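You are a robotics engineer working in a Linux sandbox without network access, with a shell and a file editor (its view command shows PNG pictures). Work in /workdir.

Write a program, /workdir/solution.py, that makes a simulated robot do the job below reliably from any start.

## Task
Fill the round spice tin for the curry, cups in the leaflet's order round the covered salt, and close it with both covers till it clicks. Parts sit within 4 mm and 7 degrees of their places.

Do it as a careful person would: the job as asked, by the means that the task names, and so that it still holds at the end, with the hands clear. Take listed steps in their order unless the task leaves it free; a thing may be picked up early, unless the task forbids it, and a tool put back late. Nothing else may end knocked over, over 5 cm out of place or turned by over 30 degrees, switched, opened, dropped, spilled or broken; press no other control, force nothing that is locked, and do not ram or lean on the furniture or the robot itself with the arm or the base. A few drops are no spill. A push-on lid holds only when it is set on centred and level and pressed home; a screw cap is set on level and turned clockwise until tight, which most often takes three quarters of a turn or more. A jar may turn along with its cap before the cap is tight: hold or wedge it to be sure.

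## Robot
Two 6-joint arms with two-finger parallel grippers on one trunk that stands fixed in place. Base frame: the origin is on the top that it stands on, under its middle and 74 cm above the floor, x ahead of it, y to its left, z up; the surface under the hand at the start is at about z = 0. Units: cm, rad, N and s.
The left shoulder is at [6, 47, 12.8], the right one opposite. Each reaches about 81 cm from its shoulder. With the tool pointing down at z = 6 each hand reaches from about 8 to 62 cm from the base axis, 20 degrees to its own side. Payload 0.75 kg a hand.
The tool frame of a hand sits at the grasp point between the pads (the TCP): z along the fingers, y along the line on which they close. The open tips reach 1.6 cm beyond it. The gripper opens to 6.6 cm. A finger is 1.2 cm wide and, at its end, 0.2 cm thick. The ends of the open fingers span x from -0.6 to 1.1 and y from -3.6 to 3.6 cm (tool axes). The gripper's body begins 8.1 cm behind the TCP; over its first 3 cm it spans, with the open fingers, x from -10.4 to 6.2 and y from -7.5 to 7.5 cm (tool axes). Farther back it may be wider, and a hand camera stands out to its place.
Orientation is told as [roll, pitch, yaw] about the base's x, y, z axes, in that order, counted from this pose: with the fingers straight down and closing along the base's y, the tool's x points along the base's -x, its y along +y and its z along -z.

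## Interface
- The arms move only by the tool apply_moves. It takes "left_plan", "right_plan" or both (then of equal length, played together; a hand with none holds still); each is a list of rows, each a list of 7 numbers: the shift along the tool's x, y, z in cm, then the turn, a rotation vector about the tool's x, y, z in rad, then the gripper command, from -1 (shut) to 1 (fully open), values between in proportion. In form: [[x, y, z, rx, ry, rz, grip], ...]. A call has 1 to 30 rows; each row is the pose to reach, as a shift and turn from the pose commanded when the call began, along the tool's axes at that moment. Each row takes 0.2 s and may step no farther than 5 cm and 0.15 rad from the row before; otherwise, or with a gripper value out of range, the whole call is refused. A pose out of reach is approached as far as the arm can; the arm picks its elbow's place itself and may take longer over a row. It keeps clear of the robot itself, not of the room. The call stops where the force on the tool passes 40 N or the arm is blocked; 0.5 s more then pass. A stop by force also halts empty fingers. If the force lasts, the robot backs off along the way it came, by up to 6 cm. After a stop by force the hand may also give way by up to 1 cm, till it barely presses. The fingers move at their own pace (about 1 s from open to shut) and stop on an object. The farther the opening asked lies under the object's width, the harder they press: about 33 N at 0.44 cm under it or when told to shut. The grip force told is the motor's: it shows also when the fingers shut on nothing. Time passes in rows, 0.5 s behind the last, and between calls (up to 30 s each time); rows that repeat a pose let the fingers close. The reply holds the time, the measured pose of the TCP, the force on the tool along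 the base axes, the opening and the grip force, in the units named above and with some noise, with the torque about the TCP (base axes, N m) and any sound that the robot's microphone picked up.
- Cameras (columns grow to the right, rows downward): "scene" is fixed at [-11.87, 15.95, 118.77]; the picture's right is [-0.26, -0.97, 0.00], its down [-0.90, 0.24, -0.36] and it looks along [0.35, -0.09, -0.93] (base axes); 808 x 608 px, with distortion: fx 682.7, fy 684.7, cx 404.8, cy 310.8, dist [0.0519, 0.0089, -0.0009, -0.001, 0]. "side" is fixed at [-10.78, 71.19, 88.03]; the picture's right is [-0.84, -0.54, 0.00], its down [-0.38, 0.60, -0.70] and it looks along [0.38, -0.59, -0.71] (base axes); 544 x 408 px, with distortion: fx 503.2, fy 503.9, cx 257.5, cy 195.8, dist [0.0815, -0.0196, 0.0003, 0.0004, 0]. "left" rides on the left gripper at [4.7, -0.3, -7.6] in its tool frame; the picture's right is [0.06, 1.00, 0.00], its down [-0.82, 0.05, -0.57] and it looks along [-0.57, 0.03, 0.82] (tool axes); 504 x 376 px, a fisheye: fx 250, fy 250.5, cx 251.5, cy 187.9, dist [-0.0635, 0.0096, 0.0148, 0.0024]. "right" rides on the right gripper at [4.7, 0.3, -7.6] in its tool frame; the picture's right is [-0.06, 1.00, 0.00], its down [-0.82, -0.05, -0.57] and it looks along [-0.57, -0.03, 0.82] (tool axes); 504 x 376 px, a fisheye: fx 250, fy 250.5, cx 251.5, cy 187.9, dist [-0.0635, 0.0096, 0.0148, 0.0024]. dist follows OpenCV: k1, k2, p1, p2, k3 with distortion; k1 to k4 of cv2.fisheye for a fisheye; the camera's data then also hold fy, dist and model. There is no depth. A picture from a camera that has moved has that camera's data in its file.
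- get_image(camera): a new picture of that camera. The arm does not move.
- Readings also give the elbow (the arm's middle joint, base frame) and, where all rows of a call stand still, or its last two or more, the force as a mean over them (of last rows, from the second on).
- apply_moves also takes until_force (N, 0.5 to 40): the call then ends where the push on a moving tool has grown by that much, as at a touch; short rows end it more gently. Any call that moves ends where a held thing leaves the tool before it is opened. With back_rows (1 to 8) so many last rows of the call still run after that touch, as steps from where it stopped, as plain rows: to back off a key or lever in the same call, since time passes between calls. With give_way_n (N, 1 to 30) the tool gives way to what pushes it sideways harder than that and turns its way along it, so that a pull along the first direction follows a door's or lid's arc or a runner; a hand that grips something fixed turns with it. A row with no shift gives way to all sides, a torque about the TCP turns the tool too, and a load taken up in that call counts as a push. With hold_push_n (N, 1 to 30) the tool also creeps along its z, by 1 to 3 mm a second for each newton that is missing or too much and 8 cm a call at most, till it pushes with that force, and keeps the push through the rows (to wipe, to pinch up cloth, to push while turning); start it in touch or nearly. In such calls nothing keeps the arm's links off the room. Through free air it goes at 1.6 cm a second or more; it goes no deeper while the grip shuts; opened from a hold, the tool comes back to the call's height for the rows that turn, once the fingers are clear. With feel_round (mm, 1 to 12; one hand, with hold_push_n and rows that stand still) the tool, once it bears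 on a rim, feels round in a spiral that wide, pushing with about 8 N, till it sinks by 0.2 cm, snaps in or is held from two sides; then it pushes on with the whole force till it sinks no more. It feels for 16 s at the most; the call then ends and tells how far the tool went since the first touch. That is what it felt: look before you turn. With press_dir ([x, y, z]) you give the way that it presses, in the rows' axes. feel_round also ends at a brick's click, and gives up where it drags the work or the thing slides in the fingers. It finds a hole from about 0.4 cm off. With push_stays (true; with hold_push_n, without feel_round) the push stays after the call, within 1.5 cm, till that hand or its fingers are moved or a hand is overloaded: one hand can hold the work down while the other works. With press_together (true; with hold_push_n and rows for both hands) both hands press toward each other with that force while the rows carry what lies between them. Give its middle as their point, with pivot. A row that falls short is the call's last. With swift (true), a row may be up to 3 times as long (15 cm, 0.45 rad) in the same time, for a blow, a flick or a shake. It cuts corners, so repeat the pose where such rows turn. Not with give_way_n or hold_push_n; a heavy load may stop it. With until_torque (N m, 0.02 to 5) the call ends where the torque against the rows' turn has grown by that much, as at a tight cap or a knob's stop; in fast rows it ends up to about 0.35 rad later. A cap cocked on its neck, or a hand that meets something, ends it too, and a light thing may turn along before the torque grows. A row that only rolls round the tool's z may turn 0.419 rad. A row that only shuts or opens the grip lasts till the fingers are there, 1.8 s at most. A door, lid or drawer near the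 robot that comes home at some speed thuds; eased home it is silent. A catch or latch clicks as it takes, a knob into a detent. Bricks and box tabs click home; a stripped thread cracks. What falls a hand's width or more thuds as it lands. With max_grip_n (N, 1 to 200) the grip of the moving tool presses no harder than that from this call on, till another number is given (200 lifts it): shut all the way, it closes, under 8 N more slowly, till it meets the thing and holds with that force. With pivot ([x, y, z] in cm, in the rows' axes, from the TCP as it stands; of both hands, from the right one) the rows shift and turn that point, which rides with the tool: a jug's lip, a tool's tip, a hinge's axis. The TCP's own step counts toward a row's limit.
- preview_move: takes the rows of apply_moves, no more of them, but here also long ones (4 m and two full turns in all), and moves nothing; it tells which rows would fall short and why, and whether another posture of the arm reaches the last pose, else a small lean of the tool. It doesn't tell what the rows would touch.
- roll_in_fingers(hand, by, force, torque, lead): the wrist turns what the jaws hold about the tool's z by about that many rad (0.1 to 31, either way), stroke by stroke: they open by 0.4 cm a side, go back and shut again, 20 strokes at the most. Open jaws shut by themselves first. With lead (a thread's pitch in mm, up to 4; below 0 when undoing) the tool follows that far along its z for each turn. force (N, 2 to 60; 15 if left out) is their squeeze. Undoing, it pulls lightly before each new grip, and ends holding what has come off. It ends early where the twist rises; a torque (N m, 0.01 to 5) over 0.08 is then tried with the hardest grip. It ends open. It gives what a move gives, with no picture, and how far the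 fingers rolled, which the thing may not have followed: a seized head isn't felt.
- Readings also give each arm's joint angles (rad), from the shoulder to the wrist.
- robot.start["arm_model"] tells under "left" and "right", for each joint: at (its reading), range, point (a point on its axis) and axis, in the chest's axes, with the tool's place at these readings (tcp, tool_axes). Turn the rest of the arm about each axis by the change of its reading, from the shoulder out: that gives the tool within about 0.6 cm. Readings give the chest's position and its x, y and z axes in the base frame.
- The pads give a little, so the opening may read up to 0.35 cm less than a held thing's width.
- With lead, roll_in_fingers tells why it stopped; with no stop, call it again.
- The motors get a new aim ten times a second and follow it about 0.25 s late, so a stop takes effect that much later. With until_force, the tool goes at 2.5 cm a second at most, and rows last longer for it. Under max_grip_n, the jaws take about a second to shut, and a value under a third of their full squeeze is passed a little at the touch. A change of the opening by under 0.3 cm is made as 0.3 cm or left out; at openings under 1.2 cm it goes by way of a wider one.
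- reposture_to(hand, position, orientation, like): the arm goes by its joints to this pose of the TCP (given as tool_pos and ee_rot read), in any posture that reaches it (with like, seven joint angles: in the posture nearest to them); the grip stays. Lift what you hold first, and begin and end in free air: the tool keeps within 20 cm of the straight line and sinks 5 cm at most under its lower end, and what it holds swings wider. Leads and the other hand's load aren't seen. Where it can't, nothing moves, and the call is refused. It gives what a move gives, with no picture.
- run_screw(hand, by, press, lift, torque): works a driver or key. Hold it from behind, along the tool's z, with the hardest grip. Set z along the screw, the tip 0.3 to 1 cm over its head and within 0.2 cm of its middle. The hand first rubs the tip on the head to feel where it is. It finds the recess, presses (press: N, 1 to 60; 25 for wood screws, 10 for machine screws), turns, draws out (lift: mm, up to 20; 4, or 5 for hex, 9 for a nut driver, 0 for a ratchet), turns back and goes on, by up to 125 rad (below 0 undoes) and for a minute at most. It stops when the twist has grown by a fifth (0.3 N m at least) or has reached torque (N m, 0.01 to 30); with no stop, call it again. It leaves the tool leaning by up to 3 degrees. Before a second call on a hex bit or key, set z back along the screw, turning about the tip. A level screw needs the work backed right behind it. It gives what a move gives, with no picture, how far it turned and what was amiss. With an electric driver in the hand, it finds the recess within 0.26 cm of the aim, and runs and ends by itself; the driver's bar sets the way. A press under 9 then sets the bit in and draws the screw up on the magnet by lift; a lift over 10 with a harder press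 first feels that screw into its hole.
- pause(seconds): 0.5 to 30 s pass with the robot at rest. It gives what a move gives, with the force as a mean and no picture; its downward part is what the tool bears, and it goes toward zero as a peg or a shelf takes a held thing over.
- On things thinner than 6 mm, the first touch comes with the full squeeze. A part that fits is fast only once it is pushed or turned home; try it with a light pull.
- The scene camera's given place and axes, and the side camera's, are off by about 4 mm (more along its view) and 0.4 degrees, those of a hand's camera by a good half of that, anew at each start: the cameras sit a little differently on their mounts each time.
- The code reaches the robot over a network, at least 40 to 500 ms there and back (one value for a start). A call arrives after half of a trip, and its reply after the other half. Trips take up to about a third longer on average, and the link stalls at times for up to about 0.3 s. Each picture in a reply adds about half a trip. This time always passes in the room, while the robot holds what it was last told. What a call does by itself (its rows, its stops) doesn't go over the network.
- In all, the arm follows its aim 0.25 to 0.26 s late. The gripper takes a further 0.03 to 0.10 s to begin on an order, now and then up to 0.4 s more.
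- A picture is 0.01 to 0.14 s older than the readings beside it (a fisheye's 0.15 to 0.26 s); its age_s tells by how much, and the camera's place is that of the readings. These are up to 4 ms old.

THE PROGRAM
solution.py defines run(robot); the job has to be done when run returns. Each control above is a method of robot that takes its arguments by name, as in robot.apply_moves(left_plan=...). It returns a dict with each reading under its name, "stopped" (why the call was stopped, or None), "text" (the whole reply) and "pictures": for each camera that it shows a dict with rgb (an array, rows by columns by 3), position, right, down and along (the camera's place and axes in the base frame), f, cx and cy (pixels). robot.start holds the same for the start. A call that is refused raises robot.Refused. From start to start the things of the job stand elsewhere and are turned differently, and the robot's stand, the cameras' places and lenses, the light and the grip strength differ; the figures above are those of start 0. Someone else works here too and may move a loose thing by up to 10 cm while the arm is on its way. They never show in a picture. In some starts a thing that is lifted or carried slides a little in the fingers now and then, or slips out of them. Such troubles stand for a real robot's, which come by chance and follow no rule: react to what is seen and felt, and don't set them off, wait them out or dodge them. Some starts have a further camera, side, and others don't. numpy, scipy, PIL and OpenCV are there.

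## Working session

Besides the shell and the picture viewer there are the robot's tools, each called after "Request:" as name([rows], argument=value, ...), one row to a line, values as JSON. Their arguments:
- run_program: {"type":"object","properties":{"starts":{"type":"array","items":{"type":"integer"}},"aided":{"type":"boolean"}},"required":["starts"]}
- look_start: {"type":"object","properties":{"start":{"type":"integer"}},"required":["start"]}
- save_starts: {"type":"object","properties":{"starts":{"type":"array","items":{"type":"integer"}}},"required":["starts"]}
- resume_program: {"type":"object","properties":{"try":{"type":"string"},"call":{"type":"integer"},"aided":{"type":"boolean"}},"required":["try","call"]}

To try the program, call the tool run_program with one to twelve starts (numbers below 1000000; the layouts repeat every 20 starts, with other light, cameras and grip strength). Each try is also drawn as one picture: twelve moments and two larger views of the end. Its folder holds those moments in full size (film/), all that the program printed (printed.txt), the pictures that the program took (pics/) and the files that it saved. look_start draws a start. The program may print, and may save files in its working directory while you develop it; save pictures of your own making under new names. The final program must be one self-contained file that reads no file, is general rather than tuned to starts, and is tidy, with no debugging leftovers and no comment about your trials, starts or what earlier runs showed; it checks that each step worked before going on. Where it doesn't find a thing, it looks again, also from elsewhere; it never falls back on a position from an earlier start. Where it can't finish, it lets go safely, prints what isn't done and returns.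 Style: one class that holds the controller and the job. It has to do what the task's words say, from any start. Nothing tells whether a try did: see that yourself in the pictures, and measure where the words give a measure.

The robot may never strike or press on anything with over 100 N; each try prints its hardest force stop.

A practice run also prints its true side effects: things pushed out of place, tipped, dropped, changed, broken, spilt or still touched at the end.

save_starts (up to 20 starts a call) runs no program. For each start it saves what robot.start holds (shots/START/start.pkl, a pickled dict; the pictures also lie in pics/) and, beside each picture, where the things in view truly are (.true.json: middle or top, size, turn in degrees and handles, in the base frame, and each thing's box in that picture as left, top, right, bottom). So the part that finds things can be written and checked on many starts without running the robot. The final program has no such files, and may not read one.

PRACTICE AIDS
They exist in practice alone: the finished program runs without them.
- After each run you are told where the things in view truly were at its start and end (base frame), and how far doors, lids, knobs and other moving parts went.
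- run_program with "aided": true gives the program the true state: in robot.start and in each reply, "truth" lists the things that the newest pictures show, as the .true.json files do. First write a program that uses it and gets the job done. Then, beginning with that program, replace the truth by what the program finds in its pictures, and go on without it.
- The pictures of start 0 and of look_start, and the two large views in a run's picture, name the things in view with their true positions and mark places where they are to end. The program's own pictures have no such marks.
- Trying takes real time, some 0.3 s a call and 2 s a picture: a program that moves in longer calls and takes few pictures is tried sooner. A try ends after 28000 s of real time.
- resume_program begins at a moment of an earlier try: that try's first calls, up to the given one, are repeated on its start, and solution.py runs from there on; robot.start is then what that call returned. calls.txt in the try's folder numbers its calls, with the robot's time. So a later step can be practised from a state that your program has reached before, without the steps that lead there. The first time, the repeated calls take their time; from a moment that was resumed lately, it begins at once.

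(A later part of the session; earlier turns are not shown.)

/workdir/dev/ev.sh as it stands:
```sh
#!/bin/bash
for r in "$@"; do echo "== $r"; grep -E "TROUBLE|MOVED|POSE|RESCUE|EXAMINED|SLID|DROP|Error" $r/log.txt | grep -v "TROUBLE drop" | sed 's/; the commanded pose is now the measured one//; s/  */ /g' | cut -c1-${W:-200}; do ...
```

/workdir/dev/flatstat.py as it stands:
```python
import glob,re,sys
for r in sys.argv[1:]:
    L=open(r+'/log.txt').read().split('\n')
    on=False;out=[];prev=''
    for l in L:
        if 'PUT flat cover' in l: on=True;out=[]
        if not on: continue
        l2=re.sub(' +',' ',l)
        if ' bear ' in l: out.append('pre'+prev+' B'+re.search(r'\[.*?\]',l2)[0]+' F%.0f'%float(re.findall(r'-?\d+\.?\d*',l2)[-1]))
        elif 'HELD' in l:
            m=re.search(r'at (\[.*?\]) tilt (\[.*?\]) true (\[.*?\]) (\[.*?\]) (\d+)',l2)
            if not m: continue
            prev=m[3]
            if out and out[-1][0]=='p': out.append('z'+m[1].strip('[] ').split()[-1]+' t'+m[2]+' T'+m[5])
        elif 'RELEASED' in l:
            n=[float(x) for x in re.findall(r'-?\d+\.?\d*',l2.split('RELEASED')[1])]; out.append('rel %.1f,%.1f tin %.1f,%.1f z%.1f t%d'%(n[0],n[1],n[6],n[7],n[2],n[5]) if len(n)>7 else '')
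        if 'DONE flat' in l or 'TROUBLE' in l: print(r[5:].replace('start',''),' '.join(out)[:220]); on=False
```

Request:
run_program(starts=[37,38,39,40,41,45,47,51,53,54,55,56], aided=true)

```text
start 37: the program ran to its end; ended at 590 s after 320 calls; force stops 0; side effects: none; picture: runs/026_start37/film.png
truly, at the start (base frame, cm): round spice tin middle [37.1, -3.6, 3.3], turned -179.0 degrees; salt cup middle [16.6, -21.6, 1.7], turned -14.0 degrees; turmeric cup middle [46.2, 11.6, 1.7], turned -175.0 degrees; mustard seed cup middle [19.2, 1.3, 1.7], turned 84.0 degrees; chilli powder cup middle [25.5, 29.2, 1.7], turned -157.0 degrees; curry leaf cup middle [31.2, 12.8, 1.7], turned 94.0 degrees; split gram cup middle [27.4, -44.0, 1.7], turned 91.0 degrees; cumin cup middle [8.4, 31.8, 1.7], turned 19.0 degrees; flat inner cover middle [54.3, 40.2, 0.9], turned 132.0 degrees; salt cover middle [19.7, -30.3, 1.0], turned -75.0 degrees; domed cover middle [46.7, -28.0, 2.1], turned -85.0 degrees; leaflet middle [71.9, -1.3, 13.3], turned -91.0 degrees
truly, at the end (base frame, cm): round spice tin middle [36.9, -3.8, 3.3], turned -179.0 degrees; salt cup middle [36.8, -3.8, 2.1], turned -26.0 degrees; turmeric cup middle [31.4, -0.7, 2.1], turned -162.0 degrees; mustard seed cup middle [31.6, -7.2, 2.1], turned -156.0 degrees; chilli powder cup middle [37.1, -10.1, 2.1], turned 174.0 degrees; curry leaf cup middle [42.4, -6.8, 2.1], turned 102.0 degrees; split gram cup middle [42.3, -0.5, 2.1], turned 115.0 degrees; cumin cup middle [36.7, 2.6, 2.1], turned 26.0 degrees; flat inner cover middle [37.0, -3.8, 6.3], turned 81.0 degrees; salt cover middle [36.8, -3.8, 4.3], turned -80.0 degrees; domed cover middle [36.9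, -3.8, 7.7], turned -53.0 degrees
Setback: the mustard seed is not where it was.
The tin is filled and has clicked shut.
calls 320 time 589.4 cpu 36

start 38: the program ran to its end; ended at 690 s after 420 calls; force stops 0; side effects: none; picture: runs/026_start38/film.png
truly, at the start (base frame, cm): round spice tin middle [41.5, -1.5, 3.3], turned -88.0 degrees; salt cup middle [14.6, -30.9, 1.7], turned -90.0 degrees; turmeric cup middle [34.3, 17.8, 1.7], turned 142.0 degrees; mustard seed cup middle [24.7, -14.4, 1.7], turned 143.0 degrees; chilli powder cup middle [19.8, 16.6, 1.7], turned 53.0 degrees; curry leaf cup middle [20.8, 5.8, 1.7], turned 72.0 degrees; split gram cup middle [17.6, -4.6, 1.7], turned -30.0 degrees; cumin cup middle [31.1, 28.3, 1.7], turned 78.0 degrees; flat inner cover middle [41.2, 48.9, 0.9], turned -171.0 degrees; salt cover middle [38.5, -18.1, 1.0], turned 43.0 degrees; domed cover middle [52.3, -43.0, 2.1], turned -155.0 degrees; leaflet middle [69.9, -0.8, 13.3], turned -96.0 degrees
truly, at the end (base frame, cm): round spice tin middle [41.2, -1.4, 3.3], turned -87.0 degrees; salt cup middle [41.2, -1.5, 2.1], turned 106.0 degrees; turmeric cup middle [34.9, -1.7, 2.1], turned 10.0 degrees; mustard seed cup middle [38.4, -7.0, 2.1], turned 133.0 degrees; chilli powder cup middle [44.8, -6.7, 2.1], turned 59.0 degrees; curry leaf cup middle [47.6, -1.1, 2.1], turned 16.0 degrees; split gram cup middle [44.1, 4.2, 2.1], turned 25.0 degrees; cumin cup middle [37.8, 4.0, 2.1], turned 53.0 degrees; flat inner cover middle [41.2, -1.3, 6.3], turned 123.0 degrees; salt cover middle [41.2, -1.5, 4.3], turned 55.0 degrees; domed cover middle [41.2, -1.4, 7.7], turned -108.0 degrees
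Setback: the split gram does not go in.
Setback: the flat cover is not where it was.
The tin is filled and has clicked shut.
calls 420 time 690.4 cpu 41

start 39: the program ran to its end; ended at 585 s after 314 calls; force stops 0; side effects: none; picture: runs/026_start39/film.png
truly, at the start (base frame, cm): round spice tin middle [33.4, 7.3, 3.3], turned 5.0 degrees; salt cup middle [14.8, -33.2, 1.7], turned 156.0 degrees; turmeric cup middle [50.0, 1.5, 1.7], turned -122.0 degrees; mustard seed cup middle [15.6, 7.8, 1.7], turned -37.0 degrees; chilli powder cup middle [38.3, 26.5, 1.7], turned 154.0 degrees; curry leaf cup middle [8.1, 29.8, 1.7], turned -146.0 degrees; split gram cup middle [7.9, -21.1, 1.7], turned 143.0 degrees; cumin cup middle [25.2, 35.1, 1.7], turned -102.0 degrees; flat inner cover middle [43.4, 44.7, 0.9], turned -93.0 degrees; salt cover middle [22.6, -9.8, 1.0], turned 124.0 degrees; domed cover middle [47.7, -38.6, 2.1], turned 145.0 degrees; leaflet middle [67.7, 8.3, 13.3], turned -86.0 degrees
truly, at the end (base frame, cm): round spice tin middle [33.3, 6.8, 3.3], turned 6.0 degrees; salt cup middle [33.4, 6.9, 2.1], turned -42.0 degrees; turmeric cup middle [27.5, 9.5, 2.1], turned -60.0 degrees; mustard seed cup middle [28.1, 3.2, 2.1], turned -112.0 degrees; chilli powder cup middle [33.9, 0.6, 2.1], turned 94.0 degrees; split gram cup middle [38.5, 10.6, 2.1], turned -109.0 degrees; cumin cup middle [32.7, 13.1, 2.1], turned -161.0 degrees; flat inner cover middle [33.3, 7.0, 6.3], turned -146.0 degrees; salt cover middle [33.4, 6.9, 4.3], turned 139.0 degrees; domed cover middle [33.3, 6.8, 7.7], turned -162.0 degrees
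The tin is filled and has clicked shut.
calls 314 time 584.8 cpu 32

start 40: the program ran to its end; ended at 606 s after 392 calls; force stops 0; side effects: none; picture: runs/026_start40/film.png
truly, at the start (base frame, cm): round spice tin middle [42.2, -5.5, 3.3], turned -98.0 degrees; salt cup middle [29.4, -45.0, 1.7], turned -91.0 degrees; turmeric cup middle [43.7, 16.4, 1.7], turned 50.0 degrees; mustard seed cup middle [44.1, -24.8, 1.7], turned 138.0 degrees; chilli powder cup middle [53.6, 11.6, 1.7], turned -23.0 degrees; curry leaf cup middle [22.9, 4.4, 1.7], turned 158.0 degrees; split gram cup middle [13.7, 4.6, 1.7], turned -75.0 degrees; cumin cup middle [26.9, 35.9, 1.7], turned 81.0 degrees; flat inner cover middle [54.1, 37.2, 0.9], turned 85.0 degrees; salt cover middle [20.5, -25.7, 1.0], turned 158.0 degrees; domed cover middle [48.0, -43.3, 2.1], turned -165.0 degrees; leaflet middle [73.7, 2.5, 13.3], turned -91.0 degrees
truly, at the end (base frame, cm): round spice tin middle [42.1, -5.6, 3.3], turned -98.0 degrees; salt cup middle [42.0, -5.5, 2.1], turned -46.0 degrees; turmeric cup middle [35.9, -4.6, 2.1], turned -63.0 degrees; mustard seed cup middle [38.2, -10.6, 2.1], turned 151.0 degrees; chilli powder cup middle [44.6, -11.5, 2.1], turned -24.0 degrees; curry leaf cup middle [48.4, -6.4, 2.1], turned 91.0 degrees; split gram cup middle [46.0, -0.5, 2.1], turned -101.0 degrees; cumin cup middle [39.7, 0.3, 2.1], turned 62.0 degrees; flat inner cover middle [42.0, -5.5, 6.2], turned 43.0 degrees; salt cover middle [42.0, -5.5, 4.3], turned 154.0 degrees; domed cover middle [42.1, -5.6, 7.7], turned -120.0 degrees
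Setback: ow 7 (left hand): the held thing left the tool.
The tin is filled and has clicked shut.
calls 392 time 605.6 cpu 40

start 41: the program ran to its end; ended at 560 s after 358 calls; force stops 0; side effects: none; picture: runs/026_start41/film.png
truly, at the start (base frame, cm): round spice tin middle [46.6, 11.7, 3.3], turned -110.0 degrees; salt cup middle [23.8, 18.0, 1.7], turned 158.0 degrees; turmeric cup middle [17.4, 27.2, 1.7], turned 102.0 degrees; mustard seed cup middle [20.7, -14.1, 1.7], turned -122.0 degrees; chilli powder cup middle [34.9, 36.7, 1.7], turned -65.0 degrees; curry leaf cup middle [8.0, 32.3, 1.7], turned -76.0 degrees; split gram cup middle [51.5, -8.4, 1.7], turned 86.0 degrees; cumin cup middle [33.5, 54.1, 1.7], turned 157.0 degrees; flat inner cover middle [52.0, 42.5, 0.9], turned -99.0 degrees; salt cover middle [26.4, 5.3, 1.0], turned -140.0 degrees; domed cover middle [44.5, -26.8, 2.1], turned -102.0 degrees; leaflet middle [72.1, 8.1, 13.3], turned -92.0 degrees
truly, at the end (base frame, cm): round spice tin middle [46.7, 11.5, 3.3], turned -110.0 degrees; salt cup middle [46.8, 11.5, 2.1], turned 175.0 degrees; turmeric cup middle [40.8, 13.7, 2.1], turned 134.0 degrees; mustard seed cup middle [41.9, 7.4, 2.1], turned 168.0 degrees; chilli powder cup middle [47.8, 5.2, 2.1], turned -140.0 degrees; curry leaf cup middle [52.8, 9.3, 2.1], turned 178.0 degrees; split gram cup middle [51.6, 15.7, 2.1], turned -114.0 degrees; cumin cup middle [45.7, 17.7, 2.1], turned 51.0 degrees; flat inner cover middle [46.7, 11.5, 6.2], turned -134.0 degrees; salt cover middle [46.8, 11.5, 4.3], turned -117.0 degrees; domed cover middle [46.7, 11.5, 7.7], turned -28.0 degrees
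Setback: the mustard seed is not where it was.
The tin is filled and has clicked shut.
calls 358 time 560.3 cpu 37

start 45: the program ran to its end; ended at 634 s after 318 calls; force stops 0; side effects: none; picture: runs/026_start45/film.png
truly, at the start (base frame, cm): round spice tin middle [37.3, 5.0, 3.3], turned -89.0 degrees; salt cup middle [21.0, -7.5, 1.7], turned -64.0 degrees; turmeric cup middle [28.1, 23.7, 1.7], turned -6.0 degrees; mustard seed cup middle [31.5, -13.0, 1.7], turned 48.0 degrees; chilli powder cup middle [11.6, 25.7, 1.7], turned -87.0 degrees; curry leaf cup middle [11.9, 9.9, 1.7], turned 104.0 degrees; split gram cup middle [42.9, -11.9, 1.7], turned 40.0 degrees; cumin cup middle [46.7, 20.8, 1.7], turned 174.0 degrees; flat inner cover middle [42.1, 43.1, 0.9], turned -66.0 degrees; salt cover middle [7.7, -25.3, 1.0], turned -145.0 degrees; domed cover middle [36.4, -34.5, 2.1], turned 74.0 degrees; leaflet middle [63.4, -7.0, 13.3], turned -87.0 degrees
truly, at the end (base frame, cm): round spice tin middle [37.1, 4.5, 3.3], turned -89.0 degrees; salt cup middle [37.0, 4.5, 2.1], turned -44.0 degrees; turmeric cup middle [30.7, 4.4, 2.1], turned 31.0 degrees; mustard seed cup middle [34.0, -1.0, 2.1], turned 53.0 degrees; chilli powder cup middle [40.4, -1.0, 2.1], turned -86.0 degrees; curry leaf cup middle [43.4, 4.7, 2.1], turned -180.0 degrees; split gram cup middle [40.2, 10.0, 2.1], turned -141.0 degrees; cumin cup middle [33.9, 10.0, 2.1], turned 139.0 degrees; flat inner cover middle [37.1, 4.6, 6.2], turned -113.0 degrees; salt cover middle [37.0, 4.5, 4.3], turned -169.0 degrees; domed cover middle [37.1, 4.5, 7.7], turned 110.0 degrees
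The tin is filled and has clicked shut.
calls 318 time 634.0 cpu 34

start 47: the program ran to its end; ended at 575 s after 349 calls; force stops 0; side effects: none; picture: runs/026_start47/film.png
truly, at the start (base frame, cm): round spice tin middle [38.6, -0.9, 3.3], turned -82.0 degrees; salt cup middle [19.8, -21.0, 1.7], turned 45.0 degrees; turmeric cup middle [21.6, 8.2, 1.7], turned 153.0 degrees; mustard seed cup middle [16.4, -33.6, 1.7], turned 79.0 degrees; chilli powder cup middle [56.7, 3.3, 1.7], turned 72.0 degrees; curry leaf cup middle [19.3, 26.3, 1.7], turned -168.0 degrees; split gram cup middle [35.2, -19.6, 1.7], turned -78.0 degrees; cumin cup middle [25.2, 17.6, 1.7], turned 22.0 degrees; flat inner cover middle [40.0, 41.6, 0.9], turned 31.0 degrees; salt cover middle [18.1, -9.6, 1.0], turned -141.0 degrees; domed cover middle [52.0, -37.5, 2.1], turned 104.0 degrees; leaflet middle [72.9, 1.2, 13.3], turned -88.0 degrees
truly, at the end (base frame, cm): round spice tin middle [38.4, -1.1, 3.3], turned -82.0 degrees; salt cup middle [38.5, -1.1, 2.1], turned 41.0 degrees; turmeric cup middle [32.1, -1.9, 2.1], turned -140.0 degrees; mustard seed cup middle [36.0, -6.9, 2.1], turned 106.0 degrees; chilli powder cup middle [42.4, -6.2, 2.1], turned 48.0 degrees; curry leaf cup middle [44.7, -0.2, 2.1], turned -118.0 degrees; split gram cup middle [40.9, 4.8, 2.1], turned 105.0 degrees; cumin cup middle [34.6, 3.8, 2.1], turned 17.0 degrees; flat inner cover middle [38.5, -1.2, 6.3], turned -15.0 degrees; salt cover middle [38.5, -1.1, 4.3], turned -155.0 degrees; domed cover middle [38.4, -1.1, 7.7], turned 148.0 degrees
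Setback: the mustard seed is not where it was.
The tin is filled and has clicked shut.
calls 349 time 575.4 cpu 37

start 51: the program ran to its end; ended at 532 s after 307 calls; force stops 0; side effects: none; picture: runs/026_start51/film.png
truly, at the start (base frame, cm): round spice tin middle [47.3, -0.8, 3.3], turned -102.0 degrees; salt cup middle [35.8, -24.6, 1.7], turned -159.0 degrees; turmeric cup middle [51.0, 18.2, 1.7], turned 49.0 degrees; mustard seed cup middle [25.9, -23.8, 1.7], turned 6.0 degrees; chilli powder cup middle [15.8, 29.8, 1.7], turned 111.0 degrees; curry leaf cup middle [29.5, -7.2, 1.7], turned -122.0 degrees; split gram cup middle [17.3, -7.6, 1.7], turned 155.0 degrees; cumin cup middle [20.1, 9.0, 1.7], turned 81.0 degrees; flat inner cover middle [47.5, 39.1, 0.9], turned 29.0 degrees; salt cover middle [23.5, -39.2, 1.0], turned 162.0 degrees; domed cover middle [45.5, -43.4, 2.1], turned -17.0 degrees; leaflet middle [71.6, 0.0, 13.3], turned -90.0 degrees
truly, at the end (base frame, cm): round spice tin middle [47.0, -0.7, 3.3], turned -101.0 degrees; salt cup middle [47.0, -0.8, 2.1], turned -151.0 degrees; turmeric cup middle [40.9, 0.5, 2.1], turned 164.0 degrees; mustard seed cup middle [42.8, -5.5, 2.1], turned -5.0 degrees; chilli powder cup middle [49.0, -6.7, 2.1], turned -144.0 degrees; curry leaf cup middle [53.3, -2.0, 2.1], turned -96.0 degrees; split gram cup middle [51.3, 4.1, 2.1], turned -120.0 degrees; cumin cup middle [45.0, 5.2, 2.1], turned 84.0 degrees; flat inner cover middle [47.0, -0.7, 6.3], turned -8.0 degrees; salt cover middle [47.0, -0.8, 4.3], turned -84.0 degrees; domed cover middle [47.0, -0.7, 7.7], turned 27.0 degrees
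The tin is filled and has clicked shut.
calls 307 time 531.9 cpu 30

start 53: the program ran to its end; ended at 510 s after 313 calls; force stops 0; side effects: none; picture: runs/026_start53/film.png
truly, at the start (base frame, cm): round spice tin middle [42.2, -0.7, 3.3], turned -97.0 degrees; salt cup middle [27.0, -36.8, 1.7], turned -37.0 degrees; turmeric cup middle [27.6, 42.9, 1.7], turned -9.0 degrees; mustard seed cup middle [23.2, -5.8, 1.7], turned 178.0 degrees; chilli powder cup middle [16.9, 19.0, 1.7], turned 38.0 degrees; curry leaf cup middle [29.4, 30.9, 1.7], turned -113.0 degrees; split gram cup middle [24.7, 4.0, 1.7], turned -35.0 degrees; cumin cup middle [51.1, 15.4, 1.7], turned -96.0 degrees; flat inner cover middle [51.9, 39.2, 0.9], turned -43.0 degrees; salt cover middle [41.2, -18.5, 1.0], turned 60.0 degrees; domed cover middle [43.9, -43.5, 2.1], turned -94.0 degrees; leaflet middle [70.8, -7.1, 13.3], turned -95.0 degrees
truly, at the end (base frame, cm): round spice tin middle [42.2, -0.7, 3.3], turned -97.0 degrees; salt cup middle [42.2, -0.6, 2.1], turned -13.0 degrees; turmeric cup middle [36.0, 0.0, 2.1], turned -10.0 degrees; mustard seed cup middle [38.4, -5.7, 2.1], turned 151.0 degrees; chilli powder cup middle [44.6, -6.6, 2.1], turned 33.0 degrees; curry leaf cup middle [48.5, -1.5, 2.1], turned -22.0 degrees; split gram cup middle [46.0, 4.3, 2.1], turned -53.0 degrees; cumin cup middle [39.8, 5.2, 2.1], turned -131.0 degrees; flat inner cover middle [42.3, -0.7, 6.2], turned -85.0 degrees; salt cover middle [42.2, -0.6, 4.3], turned 68.0 degrees; domed cover middle [42.2, -0.7, 7.7], turned -50.0 degrees
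Setback: the curry leaf is not where it was.
The tin is filled and has clicked shut.
calls 313 time 509.4 cpu 32

start 54: the program ran to its end; ended at 581 s after 319 calls; force stops 0; side effects: none; picture: runs/026_start54/film.png
truly, at the start (base frame, cm): round spice tin middle [36.4, -6.9, 3.3], turned -177.0 degrees; salt cup middle [12.9, -8.9, 1.7], turned -58.0 degrees; turmeric cup middle [41.8, 13.9, 1.7], turned 29.0 degrees; mustard seed cup middle [15.8, 6.4, 1.7], turned -120.0 degrees; chilli powder cup middle [24.5, 45.3, 1.7], turned -80.0 degrees; curry leaf cup middle [27.3, 20.9, 1.7], turned -92.0 degrees; split gram cup middle [17.6, -22.2, 1.7], turned -61.0 degrees; cumin cup middle [25.0, 30.6, 1.7], turned 128.0 degrees; flat inner cover middle [48.0, 46.7, 0.9], turned -159.0 degrees; salt cover middle [19.0, -38.1, 1.0], turned -119.0 degrees; domed cover middle [40.8, -36.3, 2.1], turned -123.0 degrees; leaflet middle [60.6, 10.6, 13.3], turned -84.0 degrees
truly, at the end (base frame, cm): round spice tin middle [36.2, -7.1, 3.3], turned -176.0 degrees; salt cup middle [36.1, -7.1, 2.1], turned -83.0 degrees; turmeric cup middle [30.5, -4.2, 2.1], turned 31.0 degrees; mustard seed cup middle [30.9, -10.7, 2.1], turned 1.0 degrees; chilli powder cup middle [36.6, -13.4, 2.1], turned -126.0 degrees; curry leaf cup middle [41.8, -9.8, 2.1], turned -68.0 degrees; split gram cup middle [41.5, -3.5, 2.1], turned -91.0 degrees; cumin cup middle [35.8, -0.8, 2.1], turned 82.0 degrees; flat inner cover middle [36.3, -7.1, 6.3], turned 140.0 degrees; salt cover middle [36.1, -7.1, 4.3], turned -50.0 degrees; domed cover middle [36.2, -7.1, 7.7], turned -85.0 degrees
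Setback: the turmeric is not where it was.
The tin is filled and has clicked shut.
calls 319 time 580.8 cpu 35

start 55: the program ran to its end; ended at 573 s after 297 calls; force stops 0; side effects: none; picture: runs/026_start55/film.png
truly, at the start (base frame, cm): round spice tin middle [36.3, -1.4, 3.3], turned -88.0 degrees; salt cup middle [25.0, -24.6, 1.7], turned 101.0 degrees; turmeric cup middle [34.1, 16.4, 1.7], turned 66.0 degrees; mustard seed cup middle [53.6, -9.9, 1.7], turned 167.0 degrees; chilli powder cup middle [14.9, 2.0, 1.7], turned -158.0 degrees; curry leaf cup middle [43.3, 15.7, 1.7], turned -43.0 degrees; split gram cup middle [15.3, -10.8, 1.7], turned -165.0 degrees; cumin cup middle [13.1, 24.2, 1.7], turned -84.0 degrees; flat inner cover middle [41.8, 36.7, 0.9], turned -100.0 degrees; salt cover middle [36.9, -38.9, 1.0], turned -13.0 degrees; domed cover middle [59.5, -36.8, 2.1], turned 152.0 degrees; leaflet middle [70.4, 0.7, 13.3], turned -92.0 degrees
truly, at the end (base frame, cm): round spice tin middle [36.0, -1.8, 3.3], turned -88.0 degrees; salt cup middle [35.9, -1.7, 2.1], turned 108.0 degrees; turmeric cup middle [29.6, -1.9, 2.1], turned -72.0 degrees; mustard seed cup middle [33.0, -7.3, 2.1], turned 20.0 degrees; chilli powder cup middle [39.3, -7.2, 2.1], turned -127.0 degrees; split gram cup middle [38.9, 3.9, 2.1], turned -21.0 degrees; cumin cup middle [32.6, 3.6, 2.1], turned -79.0 degrees; flat inner cover middle [35.9, -1.6, 6.3], turned -136.0 degrees; salt cover middle [35.9, -1.7, 4.3], turned 38.0 degrees; domed cover middle [36.0, -1.8, 7.7], turned -164.0 degrees
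The tin is filled and has clicked shut.
calls 297 time 572.6 cpu 31

start 56: the program ran to its end; ended at 722 s after 378 calls; force stops 0; side effects: none; picture: runs/026_start56/film.png
truly, at the start (base frame, cm): round spice tin middle [40.0, 0.0, 3.3], turned -90.0 degrees; salt cup middle [28.1, -43.1, 1.7], turned -104.0 degrees; turmeric cup middle [56.3, -2.8, 1.7], turned 117.0 degrees; mustard seed cup middle [12.1, -20.3, 1.7], turned 156.0 degrees; chilli powder cup middle [12.4, 32.5, 1.7], turned -2.0 degrees; curry leaf cup middle [21.7, -3.2, 1.7], turned -37.0 degrees; split gram cup middle [49.8, -17.0, 1.7], turned 149.0 degrees; cumin cup middle [22.1, 21.8, 1.7], turned 143.0 degrees; flat inner cover middle [41.6, 32.4, 0.9], turned -21.0 degrees; salt cover middle [24.2, -12.8, 1.0], turned 98.0 degrees; domed cover middle [51.4, -40.4, 2.1], turned 132.0 degrees; leaflet middle [73.9, 1.3, 13.3], turned -90.0 degrees
truly, at the end (base frame, cm): round spice tin middle [39.9, 0.0, 3.3], turned -90.0 degrees; salt cup middle [39.9, 0.1, 2.1], turned -58.0 degrees; turmeric cup middle [33.5, 0.0, 2.1], turned -169.0 degrees; mustard seed cup middle [36.7, -5.4, 2.1], turned 131.0 degrees; chilli powder cup middle [43.1, -5.5, 2.1], turned 160.0 degrees; curry leaf cup middle [46.3, 0.0, 2.1], turned 11.0 degrees; split gram cup middle [43.1, 5.6, 2.1], turned -56.0 degrees; cumin cup middle [36.8, 5.5, 2.1], turned 138.0 degrees; flat inner cover middle [39.9, 0.1, 6.2], turned -51.0 degrees; salt cover middle [39.9, 0.1, 4.3], turned 98.0 degrees; domed cover middle [39.9, 0.0, 7.7], turned 178.0 degrees
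Setback: the split gram is not where it was.
Setback: ow 7 (left hand): the held thing left the tool.
The tin is filled and has clicked shut.
calls 378 time 721.8 cpu 42
```

```bash
cd /workdir && W=150 dev/ev.sh runs/026_start* | grep -v SLID | sed 's/views.*//' ; python dev/flatstat.py runs/026_start*
```

```text
== runs/026_start37
 115 208.5 MOVED mustard seed [19.2, 1.3, 1.7] [20.4, 10.3, 1.7] 0 84.0 87.0
 115 208.5 TROUBLE the mustard seed is not where it was
 283 514.5 POSE flat cover at [37.27 -4.04] score 0.65 mid [37.17 -4.06 5.59] up [-0.01 0.01 1. ] tilt 1 true [37.0, -3.7, 6.3] 0 
== runs/026_start38
 245 386.7 TROUBLE the split gram does not go in
 329 529.2 MOVED flat cover [41.2, 48.9, 0.9] [35.4, 53.7, 0.9] 0 -171.0 -170.0
 329 529.2 TROUBLE the flat cover is not where it was
 340 545.4 EXAMINED flat cover [35.19 53.22] True table
 375 605.9 POSE flat cover at [40.86 -1.65] score 0.61 mid [40.73 -1.59 5.6 ] up [-0.02 0.01 1. ] tilt 1 true [41.4, -1.2, 6.3] 0 
== runs/026_start39
 277 504.7 POSE flat cover at [32.58 7.33] score 0.61 mid [32.51 7.29 5.55] up [-0. 0.01 1. ] tilt 1 true [33.4, 7.1, 6.3] 0 
== runs/026_start40
 198 305.6 TROUBLE stopped in row 7 (left hand): the held thing left the tool
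 210 324.5 EXAMINED cumin [27.46 36.4 ] True table
 356 540.5 POSE flat cover at [41.98 -5.51] score 0.67 mid [42.04 -5.59 5.53] up [ 0. -0. 1.] tilt 0 true [42.1, -5.5, 6.2] 1 
== runs/026_start41
 90 137.0 MOVED mustard seed [20.7, -14.1, 1.7] [23.0, -6.0, 1.7] 0 -122.0 -116.0
 90 137.0 TROUBLE the mustard seed is not where it was
 101 158.2 EXAMINED mustard seed [22.79 -6.07] True table
 299 458.9 POSE flat cover at [46.44 11.4 ] score 0.61 mid [46.52 11.34 5.5 ] up [ 0.01 -0.02 1. ] tilt 2 true [46.7, 11.5, 6.2] 0 
== runs/026_start45
 275 538.5 POSE flat cover at [37.25 4.8 ] score 0.61 mid [37.26 4.65 5.53] up [ 0.01 -0. 1. ] tilt 1 true [37.3, 5.1, 6.2] 1 
== runs/026_start47
 106 163.2 MOVED mustard seed [16.4, -33.6, 1.7] [25.5, -35.0, 1.7] 0 79.0 79.0
 106 163.2 TROUBLE the mustard seed is not where it was
 117 182.9 EXAMINED mustard seed [ 25.69 -34.51] True table
 310 500.9 POSE flat cover at [38.6 -0.46] score 0.61 mid [38.58 -0.48 5.64] up [0.02 0.01 1. ] tilt 1 true [38.7, -0.9, 6.3] 0 
== runs/026_start51
 261 448.8 POSE flat cover at [46.88 -0.37] score 0.60 mid [46.93 -0.42 5.44] up [-0.01 0.02 1. ] tilt 1 true [47.0, -0.6, 6.3] 0 
== runs/026_start53
 43 73.1 MOVED curry leaf [29.4, 30.9, 1.7] [21.1, 32.0, 1.7] 0 -113.0 -112.0
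 43 73.1 TROUBLE the curry leaf is not where it was
 54 94.4 EXAMINED curry leaf [20.76 31.78] True table
 273 434.6 POSE flat cover at [41.94 -0.65] score 0.62 mid [41.92 -0.69 5.58] up [0.01 0. 1. ] tilt 1 true [42.4, -0.6, 6.2] 0 
== runs/026_start54
 140 256.0 MOVED turmeric [41.8, 13.9, 1.7] [44.3, 18.4, 1.7] 0 29.0 24.0
 140 256.0 TROUBLE the turmeric is not where it was
 283 508.0 POSE flat cover at [35.72 -6.96] score 0.62 mid [35.7 -6.94 5.7 ] up [0.02 0. 1. ] tilt 1 true [36.3, -7.1, 6.3] 0 
== runs/026_start55
 256 483.9 POSE flat cover at [36.05 -1.18] score 0.62 mid [35.92 -1.13 5.63] up [-0.02 -0. 1. ] tilt 1 true [36.3, -1.2, 6.3] 0 
== runs/026_start56
 185 348.0 MOVED split gram [49.8, -17.0, 1.7] [40.5, -13.9, 1.7] 0 149.0 151.0
 185 348.0 TROUBLE the split gram is not where it was
 196 370.0 EXAMINED split gram [ 40.23 -13.73] True table
 293 557.9 TROUBLE stopped in row 7 (left hand): the held thing left the tool
 305 577.9 EXAMINED flat cover [41.3 32.73] True table
 339 640.4 POSE flat cover at [39.71 0.34] score 0.59 mid [39.64 0.23 5.56] up [-0.01 -0.03 1. ] tilt 2 true [39.9, 0.2, 6.2] 1 
026_37 pre[36.9, -3.6] B[0.03 0.05 0.41] F0 z5.79 t[-0.3 0.6] T1 rel 37.0,-3.7 tin 37.0,-3.7 z6.3 t0
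026_38 pre[41.2, -1.0] B[ 0.07 -0.08 0.1 ] F8 z5.45 t[ 0.6 -0.9] T0 rel 41.4,-1.2 tin 41.3,-1.3 z6.3 t0
026_39 pre[33.4, 7.1] B[0.03 0.01 0.1 ] F7 z5.51 t[ 0.6 -1.1] T0 rel 33.4,7.1 tin 33.4,7.0 z6.3 t0
026_40 pre[42.2, -5.6] B[-0.03 -0.06 -0.22] F5 z5.39 t[ 0.8 -0.6] T0 rel 42.1,-5.5 tin 42.2,-5.5 z6.2 t1
026_41 pre[46.7, 11.5] B[-0.04 -0.02 0.14] F10 z5.53 t[ 0.8 -0.2] T0 rel 46.7,11.5 tin 46.8,11.5 z6.2 t0
026_45 pre[37.4, 5.0] B[-0.01 0.04 0.15] F2 z5.53 t[ 0.4 -0.3] T0 rel 37.3,5.1 tin 37.3,5.0 z6.2 t1
026_47 pre[38.5, -0.8] B[ 0.11 -0.03 0.17] F12 z5.48 t[ 0.1 -0.3] T0 rel 38.7,-0.9 tin 38.6,-0.9 z6.3 t0
026_51 pre[47.0, -0.5] B[ 0.04 -0.03 -0.02] F4 z5.42 t[ 0.5 -0.1] T0 rel 47.0,-0.6 tin 47.0,-0.6 z6.3 t0
026_53 pre[42.3, -0.5] B[-0.02 -0.03 0.17] F2 z5.51 t[ 0.2 -0.2] T0 rel 42.4,-0.6 tin 42.3,-0.6 z6.2 t0
026_54 pre[36.2, -7.0] B[ 0.1 -0.09 0.01] F6 z5.44 t[ 0.2 -0.2] T0 rel 36.3,-7.1 tin 36.3,-7.1 z6.3 t0
026_55 pre[36.3, -1.2] B[ 0. -0.01 0.09] F-1 z5.53 t[0.3 0. ] T0 rel 36.3,-1.2 tin 36.3,-1.3 z6.3 t0
026_56 pre[39.9, 0.2] B[ 0.06 -0.12 -0.2 ] F10 z5.43 t[ 0.5 -0.6] T1 rel 39.9,0.2 tin 40.0,0.1 z6.2 t1
```

```bash
cd /workdir && n=$(grep -n "PUT split gram" runs/026_start38/log.txt | head -1 | cut -d: -f1); sed -n "$((n-16)),$((n+95))p" runs/026_start38/log.txt | cut -c1-190 | sed 's/  */ /g'
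```

```text
 169 282.0 look left 9 inn [-0.03 0.01 -0.03]
 169 282.0 DONE cumin off [-0. 0.06 0. ] turn 2.0 3.0
 170 282.0 look scene 9 
 170 282.0 PICK split gram [17.14 -4.88 0. ] left cost 2.5 lean -10 shift -0.20 head 7 
 171 287.4 move l 12 by [-20.17 -8.01 2.37] err [-0.09 -0.09 -0.01] [ 0.1 -0.3 -0.1] F [ 3. -12. 2.] op 6.61 b [ -4 -13 -4 11 1 -2]
 172 287.4 look left 7 inn [-0.02 0.1 -0.06]
 173 290.3 move l 7 by [ 0.1 -0.02 -6.23] err [ 0.13 -0.13 0.17] [-0.2 -0.3 0.3] F [-0. -1. 2.] op 6.61 b [ -3 -13 3 14 0 -8]
 174 290.3 look left 6 inn [ 0. -0.02 0.02]
 175 292.0 fine l 1 by [-0.14 0.15 0. ] err [ 0.06 0.13 -0.45] [ 0.7 0.2 -0. ] F [ 1. -4. 2.] op 6.61 b [ -2 -23 4 15 -4 -7]
 176 293.9 move l 4 by [-0.06 -0.13 -1.84] err [ 0.02 -0.22 0.51] [-0.6 0.1 0. ] F [ 0. -2. 3.] op 6.61 b [ -1 -19 14 11 -9 -7]
 177 295.6 move l 3 by [-0.02 0.22 -0.51] err [ 0.02 0.04 -0.18] [ 0.1 0. -0. ] F [ 1. -2. 2.] op 6.61 b [ 0 -21 12 10 -6 -5]
 178 295.6 look left 1 inn [-0.03 0.02 0.04]
 179 297.6 TEXT {'max_grip_n': 20} [] None
 179 297.6 fingers 0 -> 5.53 19.5 shift [-0. 0.1 -0.06]
 180 300.8 move l 10 by [0. 0. 8.41] err [-0.04 0.08 -0.45] [ 0.3 0.2 -0.4] F [-0. 1. -5.] op 5.53 b [ 0 -24 1 9 0 4]
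 181 300.8 look left 6 inn [-0. -0.01 -0.06] HELD 1.00 off [-0.2 -0.05 3.63] at [17.02 -4.59 7.9 ] tilt [-0. -0.7] true [17.4, -4.2] [7.9, 11.4] 0
 181 300.8 PUT split gram [43.94 3.62 0.4 ] head 61
 182 304.9 move l 13 by [26.5 8.3 0.5] err [-0.17 -0.03 0.4 ] [-0.3 0.1 0.1] F [-6. 6. -2.] op 5.53 b [ -1 -15 -2 4 -2 0]
 183 304.9 look left 7 inn [-0.06 -0.07 0.01] HELD 1.00 off [-0.19 -0.06 3.62] at [43.55 3.2 8.82] tilt [0.1 0.4] true [44.0, 3.6] [8.9, 12.4] 1
 184 307.3 move l 4 by [ 0.24 0.12 -2.12] err [ 0.08 0.03 -0.3 ] [-0.1 0.3 0.3] F [ 4. -4. 2.] op 5.53 b [ 2 -19 -4 -1 2 -1]
 185 309.2 move l 4 by [-0.08 -0.03 -1.6 ] err [-0.06 0.08 -0.35] [ 0.6 0.4 -0.2] F [ 9. -9. 1.] op 5.53 b [ 2 -28 2 0 -7 0]
 186 309.2 look left 6 inn [ 0. -0.01 -0.01] HELD 1.00 off [-0.22 -0.06 3.66] at [43.72 3.47 4.4 ] tilt [ 0.5 -0.3] true [44.1, 3.9] [4.5, 8.0] 0
 187 311.5 move l 3 by [ 0.19 0.17 -1. ] err [ 0.04 -0.18 0.7 ] [-0.4 -0.4 -0.1] F [ 9. -10. 0.] op 5.53 b [ 0 -23 16 1 -15 -2]
 188 311.5 look left 6 inn [-0. -0.02 0.01] HELD 1.00 off [-0.22 -0.06 3.66] at [44.01 3.41 4.1 ] tilt [-0.4 0.5] true [44.4, 3.8] [4.2, 7.7] 1
 189 313.9 move l 4 by [-0.04 0.18 -2.1 ] err [-0.06 0.11 -0.06] [-0.2 -0.2 0.1] F [ 3. -3. 2.] op 5.53 b [ 1 -13 -5 1 0 -1]
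 190 313.9 look left 5 inn [0.02 0. 0.05] HELD 1.00 off [-0.21 -0.06 3.63] at [43.92 3.72 2.01] tilt [-0.2 0.1] true [44.3, 4.1] [2.1, 5.5] 0
 191 316.6 move l 6 by [ 0.04 -0.1 -1.56] err [ 0.08 -0.11 0.56] [-0.5 -0.3 0.1] F [-1. -0. 4.] op 5.53 b [ 1 -13 -5 1 0 -1]
 192 318.5 bear 2 [ 0.1 -0.16 0.57] F [-7.38, 6.99, 4.04]
 193 318.5 look left 3 inn [ 0.02 -0.01 0.01] HELD 1.00 off [-0.19 -0.05 3.64] at [44.04 3.45 0.98] tilt [-0.5 0.1] true [44.5, 3.9] [1.0, 4.5] 1
 194 321.1 move l 5 by [-0.22 -0.11 3.82] err [-0.06 -0.12 -0.29] [-0. -0.2 0.1] F [ 0. 0. -4.] op 5.53 b [ -2 -13 -15 3 13 -3]
 195 321.1 look left 6 inn [-0.03 0.01 -0.08] HELD 1.00 off [-0.16 -0.07 3.65] at [43.71 3.2 4.43] tilt [-0.1 0.2] true [44.1, 3.7] [4.5, 8.0] 1
 196 323.3 move l 3 by [ 0.24 0.42 -1.03] err [ 0.1 -0. 0.34] [-0.3 -0. 0.1] F [ 9. -10. 1.] op 5.53 b [ 0 -12 -7 -1 7 -3]
 197 323.3 look left 5 inn [ 0.01 -0.01 -0.01] HELD 1.00 off [-0.21 -0.06 3.66] at [44.09 3.65 3.72] tilt [0. 0.4] true [44.5, 4.0] [3.8, 7.3] 1
 198 325.7 move l 4 by [-0.14 -0.04 -1.72] err [0.06 0.09 0.24] [ 0.2 0.1 -0.3] F [ 2. -2. 2.] op 5.53 b [ 2 -13 4 1 -7 1]
 199 325.7 look left 5 inn [ 0. -0. 0.06] HELD 1.00 off [-0.2 -0.07 3.66] at [44. 3.71 2.29] tilt [ 0.1 -0.1] true [44.4, 4.1] [2.4, 5.8] 0
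 200 328.5 move l 6 by [-0.06 -0.07 -1.84] err [ 0.06 -0.17 0.44] [-0.4 -0.2 0.2] F [ 7. -7. 14.] op 5.49 b [ 2 -13 4 1 -7 1]
 201 330.4 bear 2 [ 0.09 -0.21 0.52] F [4.19, -3.36, 12.05]
 202 330.4 look left 3 inn [0.01 0.01 0.02] HELD 1.00 off [-0.21 -0.06 3.65] at [44.04 3.44 0.95] tilt [-0.4 0.6] true [44.4, 3.9] [1.0, 4.5] 1
 203 332.9 move l 5 by [-0.26 -0.08 3.85] err [-0. 0. 0.06] [-0.3 -0.1 0.2] F [-2. 3. -4.] op 5.53 b [ 2 -7 -6 -2 2 -1]
 204 332.9 look left 6 inn [ 0. -0.03 -0.05] HELD 1.00 off [-0.21 -0.06 3.66] at [43.75 3.35 4.81] tilt [-0.1 0.3] true [44.1, 3.8] [4.9, 8.4] 1
 205 335.1 move l 3 by [ 0.15 0.3 -1.4 ] err [ 0.04 -0.11 0.17] [ 0.2 -0.2 -0.3] F [ 0. -0. 2.] op 5.53 b [ 0 -13 12 3 -10 0]
 206 335.1 look left 5 inn [-0.01 -0. 0.01] HELD 1.00 off [-0.21 -0.06 3.65] at [43.94 3.57 3.58] tilt [-0.2 -0.2] true [44.3, 4.0] [3.7, 7.1] 0
 207 337.5 move l 4 by [-0.03 0.12 -1.59] err [-0.11 0.13 -0.58] [0.3 0.5 0.1] F [-1. 0. 1.] op 5.53 b [ 1 -18 0 0 -4 2]
 208 337.5 look left 3 inn [ 0.01 -0.01 0.04] HELD 1.00 off [-0.21 -0.06 3.64] at [43.77 3.82 1.47] tilt [ 0.5 -0.2] true [44.2, 4.3] [1.5, 5.0] 0
 209 340.1 move l 5 by [ 0.09 -0.12 -1.02] err [ 0.02 -0.2 0.48] [-0.4 -0. 0.3] F [ 7. -8. 13.] op 5.53 b [ 1 -18 0 0 -4 2]
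 210 342.0 bear 2 [-0.01 -0.19 0.53] F [1.76, -1.68, 9.82]
 211 342.0 look left 3 inn [-0.02 0.02 0.01] HELD 1.00 off [-0.17 -0.06 3.65] at [43.9 3.43 0.94] tilt [-0.3 0.2] true [44.3, 3.9] [1.0, 4.5] 1
 212 344.5 move l 5 by [-0.07 -0.2 3.86] err [ 0.09 0.05 -0.02] [ 0.1 -0.1 -0. ] F [-1. 2. -4.] op 5.53 b [ 2 -19 2 2 -4 3]
 213 344.5 look left 6 inn [ 0.01 -0.01 -0.06] HELD 1.00 off [-0.2 -0.06 3.65] at [43.93 3.31 4.71] tilt [-0. 0.1] true [44.3, 3.7] [4.8, 8.3] 0
 214 346.7 move l 3 by [ 0.03 0.2 -1.31] err [-0.06 -0.12 0.36] [-0.2 -0.1 0.1] F [ 6. -6. -1.] op 5.53 b [ 1 -15 7 0 -8 -1]
 215 346.7 look left 5 inn [0. 0. 0.02] HELD 1.00 off [-0.16 -0.07 3.63] at [43.89 3.36 3.81] tilt [-0.2 0.1] true [44.3, 3.8] [3.9, 7.3] 1
 216 349.1 move l 4 by [ 0.08 0.16 -1.81] err [-0.13 0.07 0.06] [0.2 0. 0.2] F [ 2. -2. 2.] op 5.53 b [-1 -9 -2 2 -7 -5]
 217 349.1 look left 5 inn [-0.01 -0.01 0.03] HELD 1.00 off [-0.2 -0.06 3.63] at [43.83 3.63 2.07] tilt [ 0.1 -0.1] true [44.2, 4.0] [2.1, 5.6] 0
 218 351.8 move l 6 by [ 0.13 -0.1 -1.62] err [-0.01 -0.09 0.51] [-0.4 0.1 -0. ] F [-0. -0. 13.] op 5.53 b [-1 -9 -2 2 -7 -5]
 219 353.7 bear 2 [ 0.04 -0.27 0.57] F [4.07, -4.8, 16.47]
 220 353.7 look left 3 inn [-0.01 0.01 0.02] HELD 1.00 off [-0.2 -0.07 3.63] at [43.98 3.38 1. ] tilt [-0. 0.9] true [44.4, 3.8] [1.0, 4.6] 1
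 221 356.3 move l 5 by [-0.07 0.06 3.81] err [ 0.12 -0.06 -0.43] [-0.2 -0.2 0. ] F [-1. 1. -4.] op 5.53 b [ 0 -13 -10 1 9 -2]
 222 356.3 look left 6 inn [ 0.01 0.02 -0.06] HELD 1.00 off [-0.21 -0.06 3.68] at [44.05 3.45 4.26] tilt [-0.1 0.3] true [44.4, 3.9] [4.4, 7.9] 1
 223 358.5 move l 3 by [ 0.02 0.32 -0.85] err [-0.03 -0.14 0.37] [-0.1 0. 0.1] F [ 9. -9. 1.] op 5.53 b [ -1 -13 4 -1 -1 -7]
 224 358.5 look left 5 inn [-0.01 -0.02 0.01] HELD 1.00 off [-0.21 -0.06 3.65] at [44.02 3.62 3.81] tilt [-0.1 -0.1] true [44.4, 4.0] [3.9, 7.4] 0
 225 360.8 move l 4 by [ 0.04 0.18 -1.81] err [ 0.13 -0.09 0.27] [-0. -0.3 -0.5] F [ 2. -2. 2.] op 5.53 b [ -2 -17 19 3 -11 -1]
 226 360.8 look left 5 inn [-0.01 0. 0.03] HELD 1.00 off [-0.2 -0.06 3.63] at [44.19 3.7 2.33] tilt [-0.3 -0. ] true [44.6, 4.1] [2.4, 5.9] 1
 227 363.6 move l 6 by [-0.11 0.09 -1.88] err [-0.1 -0.35 0.54] [-1. -0.1 0.7] F [ 7. -10. 15.] op 5.53 b [ -2 -17 19 3 -11 -1]
 228 365.5 bear 2 [-0.01 -0.22 0.58] F [1.57, -4.55, 10.67]
 229 365.5 look left 4 inn [ 0.05 -0.04 0.02] HELD 1.00 off [-0.2 -0.07 3.64] at [44. 3.38 1. ] tilt [-0.1 1.1] true [44.4, 3.9] [1.0, 4.6] 2
 230 368.0 move l 5 by [-0.43 -0.12 3.81] err [ 0.02 0.22 -0.58] [0.2 0.5 0.1] F [ 1. -1. -3.] op 5.53 b [ 2 -19 5 -1 -2 3]
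 231 368.0 look left 6 inn [-0.01 -0.02 -0.07] HELD 1.00 off [-0.2 -0.07 3.64] at [43.54 3.54 4.15] tilt [ 0.5 -0.1] true [43.9, 4.0] [4.2, 7.7] 1
 232 370.4 move l 4 by [ 0.13 0.08 -2.15] err [-0.09 -0.11 0.14] [-0.1 -0.1 0.1] F [ 2. -2. 2.] op 5.53 b [ 0 -16 3 0 0 -1]
 233 370.4 look left 5 inn [0.02 0.01 0.02] HELD 1.00 off [-0.2 -0.06 3.63] at [43.64 3.51 2.17] tilt [-0.2 0.1] true [44.0, 4.0] [2.3, 5.7] 1
 234 373.2 move l 6 by [ 0.07 0.1 -1.72] err [ 0.06 -0.08 0.53] [-0.4 -0.2 0.6] F [ 7. -7. 13.] op 5.53 b [ 0 -16 3 0 0 -1]
 235 375.1 bear 2 [-0.17 -0.15 0.58] F [2.32, -3.05, 9.36]
 236 375.1 look left 4 inn [-0.01 -0. 0.04] HELD 1.00 off [-0.2 -0.07 3.65] at [43.77 3.5 1.01] tilt [-0.1 0.5] true [44.1, 4.0] [1.0, 4.6] 1
 237 377.6 move l 5 by [ 0.23 -0.28 3.79] err [-0.05 0.1 0.05] [ 0.3 -0. -0.1] F [-9. 10. -3.] op 5.53 b [ -1 -14 0 4 -3 -1]
 238 377.6 look left 6 inn [-0. -0.01 -0.03] HELD 1.00 off [-0.24 -0.06 3.59] at [43.97 3.41 4.87] tilt [ 0. -0.1] true [44.3, 3.8] [4.9, 8.4] 0
 239 379.8 move l 3 by [ 0.17 0.14 -1.47] err [-0.03 -0.11 -0.09] [ 0.1 -0. 0.2] F [ 2. -2. 2.] op 5.53 b [ -3 -18 5 6 -3 -8]
 240 379.8 look left 5 inn [ 0.01 -0. -0. ] HELD 1.00 off [-0.2 -0.06 3.67] at [44.1 3.38 3.23] tilt [-0.1 -0.3] true [44.5, 3.9] [3.3, 6.8] 1
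 241 382.0 move l 3 by [ 0.06 0.18 -1.24] err [ 0. -0.03 0.01] [ 0. 0. -0.3] F [ 3. -3. 2.] op 5.53 b [ -4 -20 10 5 -7 -4]
 242 382.0 look left 5 inn [0.01 0. 0.02] HELD 1.00 off [-0.2 -0.06 3.64] at [44.15 3.52 2.06] tilt [0.1 0.1] true [44.5, 4.0] [2.1, 5.6] 1
 243 384.8 move l 6 by [-0.02 0.02 -1.61] err [-0.11 -0.05 0.55] [-0.6 -0.1 0.1] F [ 6. -6. 14.] op 5.53 b [ -4 -20 10 5 -7 -4]
 244 386.7 bear 2 [ 0.1 -0.21 0.6 ] F [-7.5, 7.15, 6.38]
 245 386.7 look left 3 inn [ 0. -0.02 0.02] HELD 1.00 off [-0.2 -0.05 3.65] at [44.03 3.44 1.01] tilt [-0.1 0.5] true [44.4, 4.0] [1.0, 4.6] 1
 245 386.7 TROUBLE the split gram does not go in
 246 390.3 move l 10 by [0. 0. 9.42] err [ 0. -0.04 -0. ] [-0.4 -0.1 0. ] F [-10. 10. -4.] op 5.53 b [ -3 -12 -6 3 7 -1]
 247 396.2 move l 24 by [-14.66 47.92 7.95] err [-0.24 -0.17 0.31] [-0.9 -0.8 0.2] F [5. 1. 2.] op 5.53 b [ 8 5 -8 -16 3 7]
 248 396.2 look scene 10 
 249 400.9 move l 15 by [ 12.65 -26.85 -10.28] err [-0.16 0.02 -0.32] [ 0.6 -0.2 -0.1] F [-6. 4. -2.] op 5.53 b [ 2 4 -19 -6 11 -1]
 250 400.9 look left 1 inn [ 0.01 0.02 -0.08] HELD 1.00 off [-0.2 -0.05 3.62] at [41.36 25.07 8.02] tilt [-0. -0.5] true [41.8, 25.6] [8.1, 11.6] 1
 251 403.8 move l 7 by [ 0.14 -0.04 -6.82] err [ 0.1 -0.09 0.1 ] [ 0.4 0.3 -0.4] F [ 2. -1. 2.] op 5.53 b [-1 -3 -4 -2 -4 2]
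 252 405.9 move l 5 by [-0.1 0.09 -1.4 ] err [ 0.17 -0.12 0.01] [ 0. -0.1 0.1] F [ 1. -2. 6.] op 5.53 b [-1 -3 -4 -2 -4 2]
 253 407.4 fingers 6.6 -> 6.61 0.2 shift [-0.05 -0. -0.11]
 254 410.1 move l 8 by [0. 0. 6.61] err [ 0.02 -0.06 -0.52] [-0.1 0.1 0.3] F [-1. 0. -4.] op 6.61 b [ 0 -10 -11 -5 10 -2]
 255 410.1 RELEASED split gram [42.0, 25.4, 1.7] [0.0, 3.4] tilt 0 tin [41.4, -1.5, 3.3]
 255 410.1 look left 2 inn [ 0. -0.04 0.01]
 256 410.1 look scene 11 
 256 410.1 PICK split gram [41.64 24.95 0. ] left cost 2.3 lean -10 shift -0.20 head -32 
 257 413.6 move l 3 by [-0.02 0.21 2.68] err [-0.01 0.08 0.09] [-0.1 0.2 -0.2] F [-1. 0. -4.] op 6.61 b [ 2 -10 -9 -7 5 4]
 258 413.6 look left 2 inn [ 0.02 0.03 -0.01]
 259 416.4 move l 7 by [-0.02 -0.11 -6.38] err [ 0.14 -0.12 0.3 ] [ 0. -0.4 0.2] F [ 1. -0. 3.] op 6.61 b [ 0 -7 -1 -4 0 -2]
 260 416.4 look left 2 inn [-0.03 -0.03 0.04]
 261 418.1 fine l 1 by [-0.1 0.15 0. ] err [ 0.03 -0.11 -0.09] [ 0.2 0.1 -0. ] F [ 1. -0. 2.] op 6.61 b [ -2 -13 4 -2 -3 -5]
 262 420.2 move l 5 by [-0.03 0.11 -2.35] err [-0.03 0.08 0.25] [-0.1 -0.1 0.1] F [ 1. -1. 2.] op 6.61 b [-1 -5 1 -3 -4 -5]
 263 420.2 look left 1 inn [-0.01 0.01 0.04]
 264 422.2 TEXT {'max_grip_n': 20} [] None
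 264 422.2 fingers 0 -> 5.49 19.6 shift [-0.01 -0. -0.14]
 265 425.3 move l 10 by [0. 0. 8.41] err [ 0.06 0.18 -0.6 ] [-0. 0.3 -0.2] F [-1. 0. -4.] op 5.49 b [ 4 -12 -9 -5 8 4]
 266 425.3 look left 1 inn [ 0. 0.01 -0.04] HELD 1.00 off [-0.39 -0.05 3.92] at [41.73 25.15 7.79] tilt [0.4 0.2] true [42.2, 25.7] [7.7, 11.2] 0
 266 425.3 PUT split gram [43.91 3.72 0.4 ] head 61
 267 430.5 move l 18 by [ 1.83 -21.35 0.61] err [-0.19 0.2 0.3 ] [ 0.5 0.1 -0.2] F [-6. 7. -2.] op 5.49 b [ 2 -6 -10 0 -5 5]
 268 430.5 look left 7 inn [-0. 0.06 -0.05] HELD 1.00 off [-0.41 -0.05 3.92] at [43.58 3.77 8.65] tilt [-0.2 -0.9] true [44.0, 4.2] [8.6, 12.1] 1
 269 432.9 move l 4 by [ 0.19 -0.26 -1.95] err [ 0.13 -0.19 -0.05] [-0.3 -0.2 0.1] F [ 3. -4. 2.] op 5.49 b [ 2 -14 2 -1 -4 3]
 270 434.8 move l 4 by [-0.13 0.19 -1.85] err [-0. 0.03 -0.32] [0.4 0.3 0.3] F [ 10. -11. 0.] op 5.49 b [ 2 -22 7 0 -9 -2]
 271 434.8 look left 6 inn [ 0.01 -0.03 -0.03] HELD 1.00 off [-0.37 -0.06 3.94] at [43.74 3.44 4.44] tilt [ 0.4 -0.2] true [44.1, 3.9] [4.5, 8.0] 1
```

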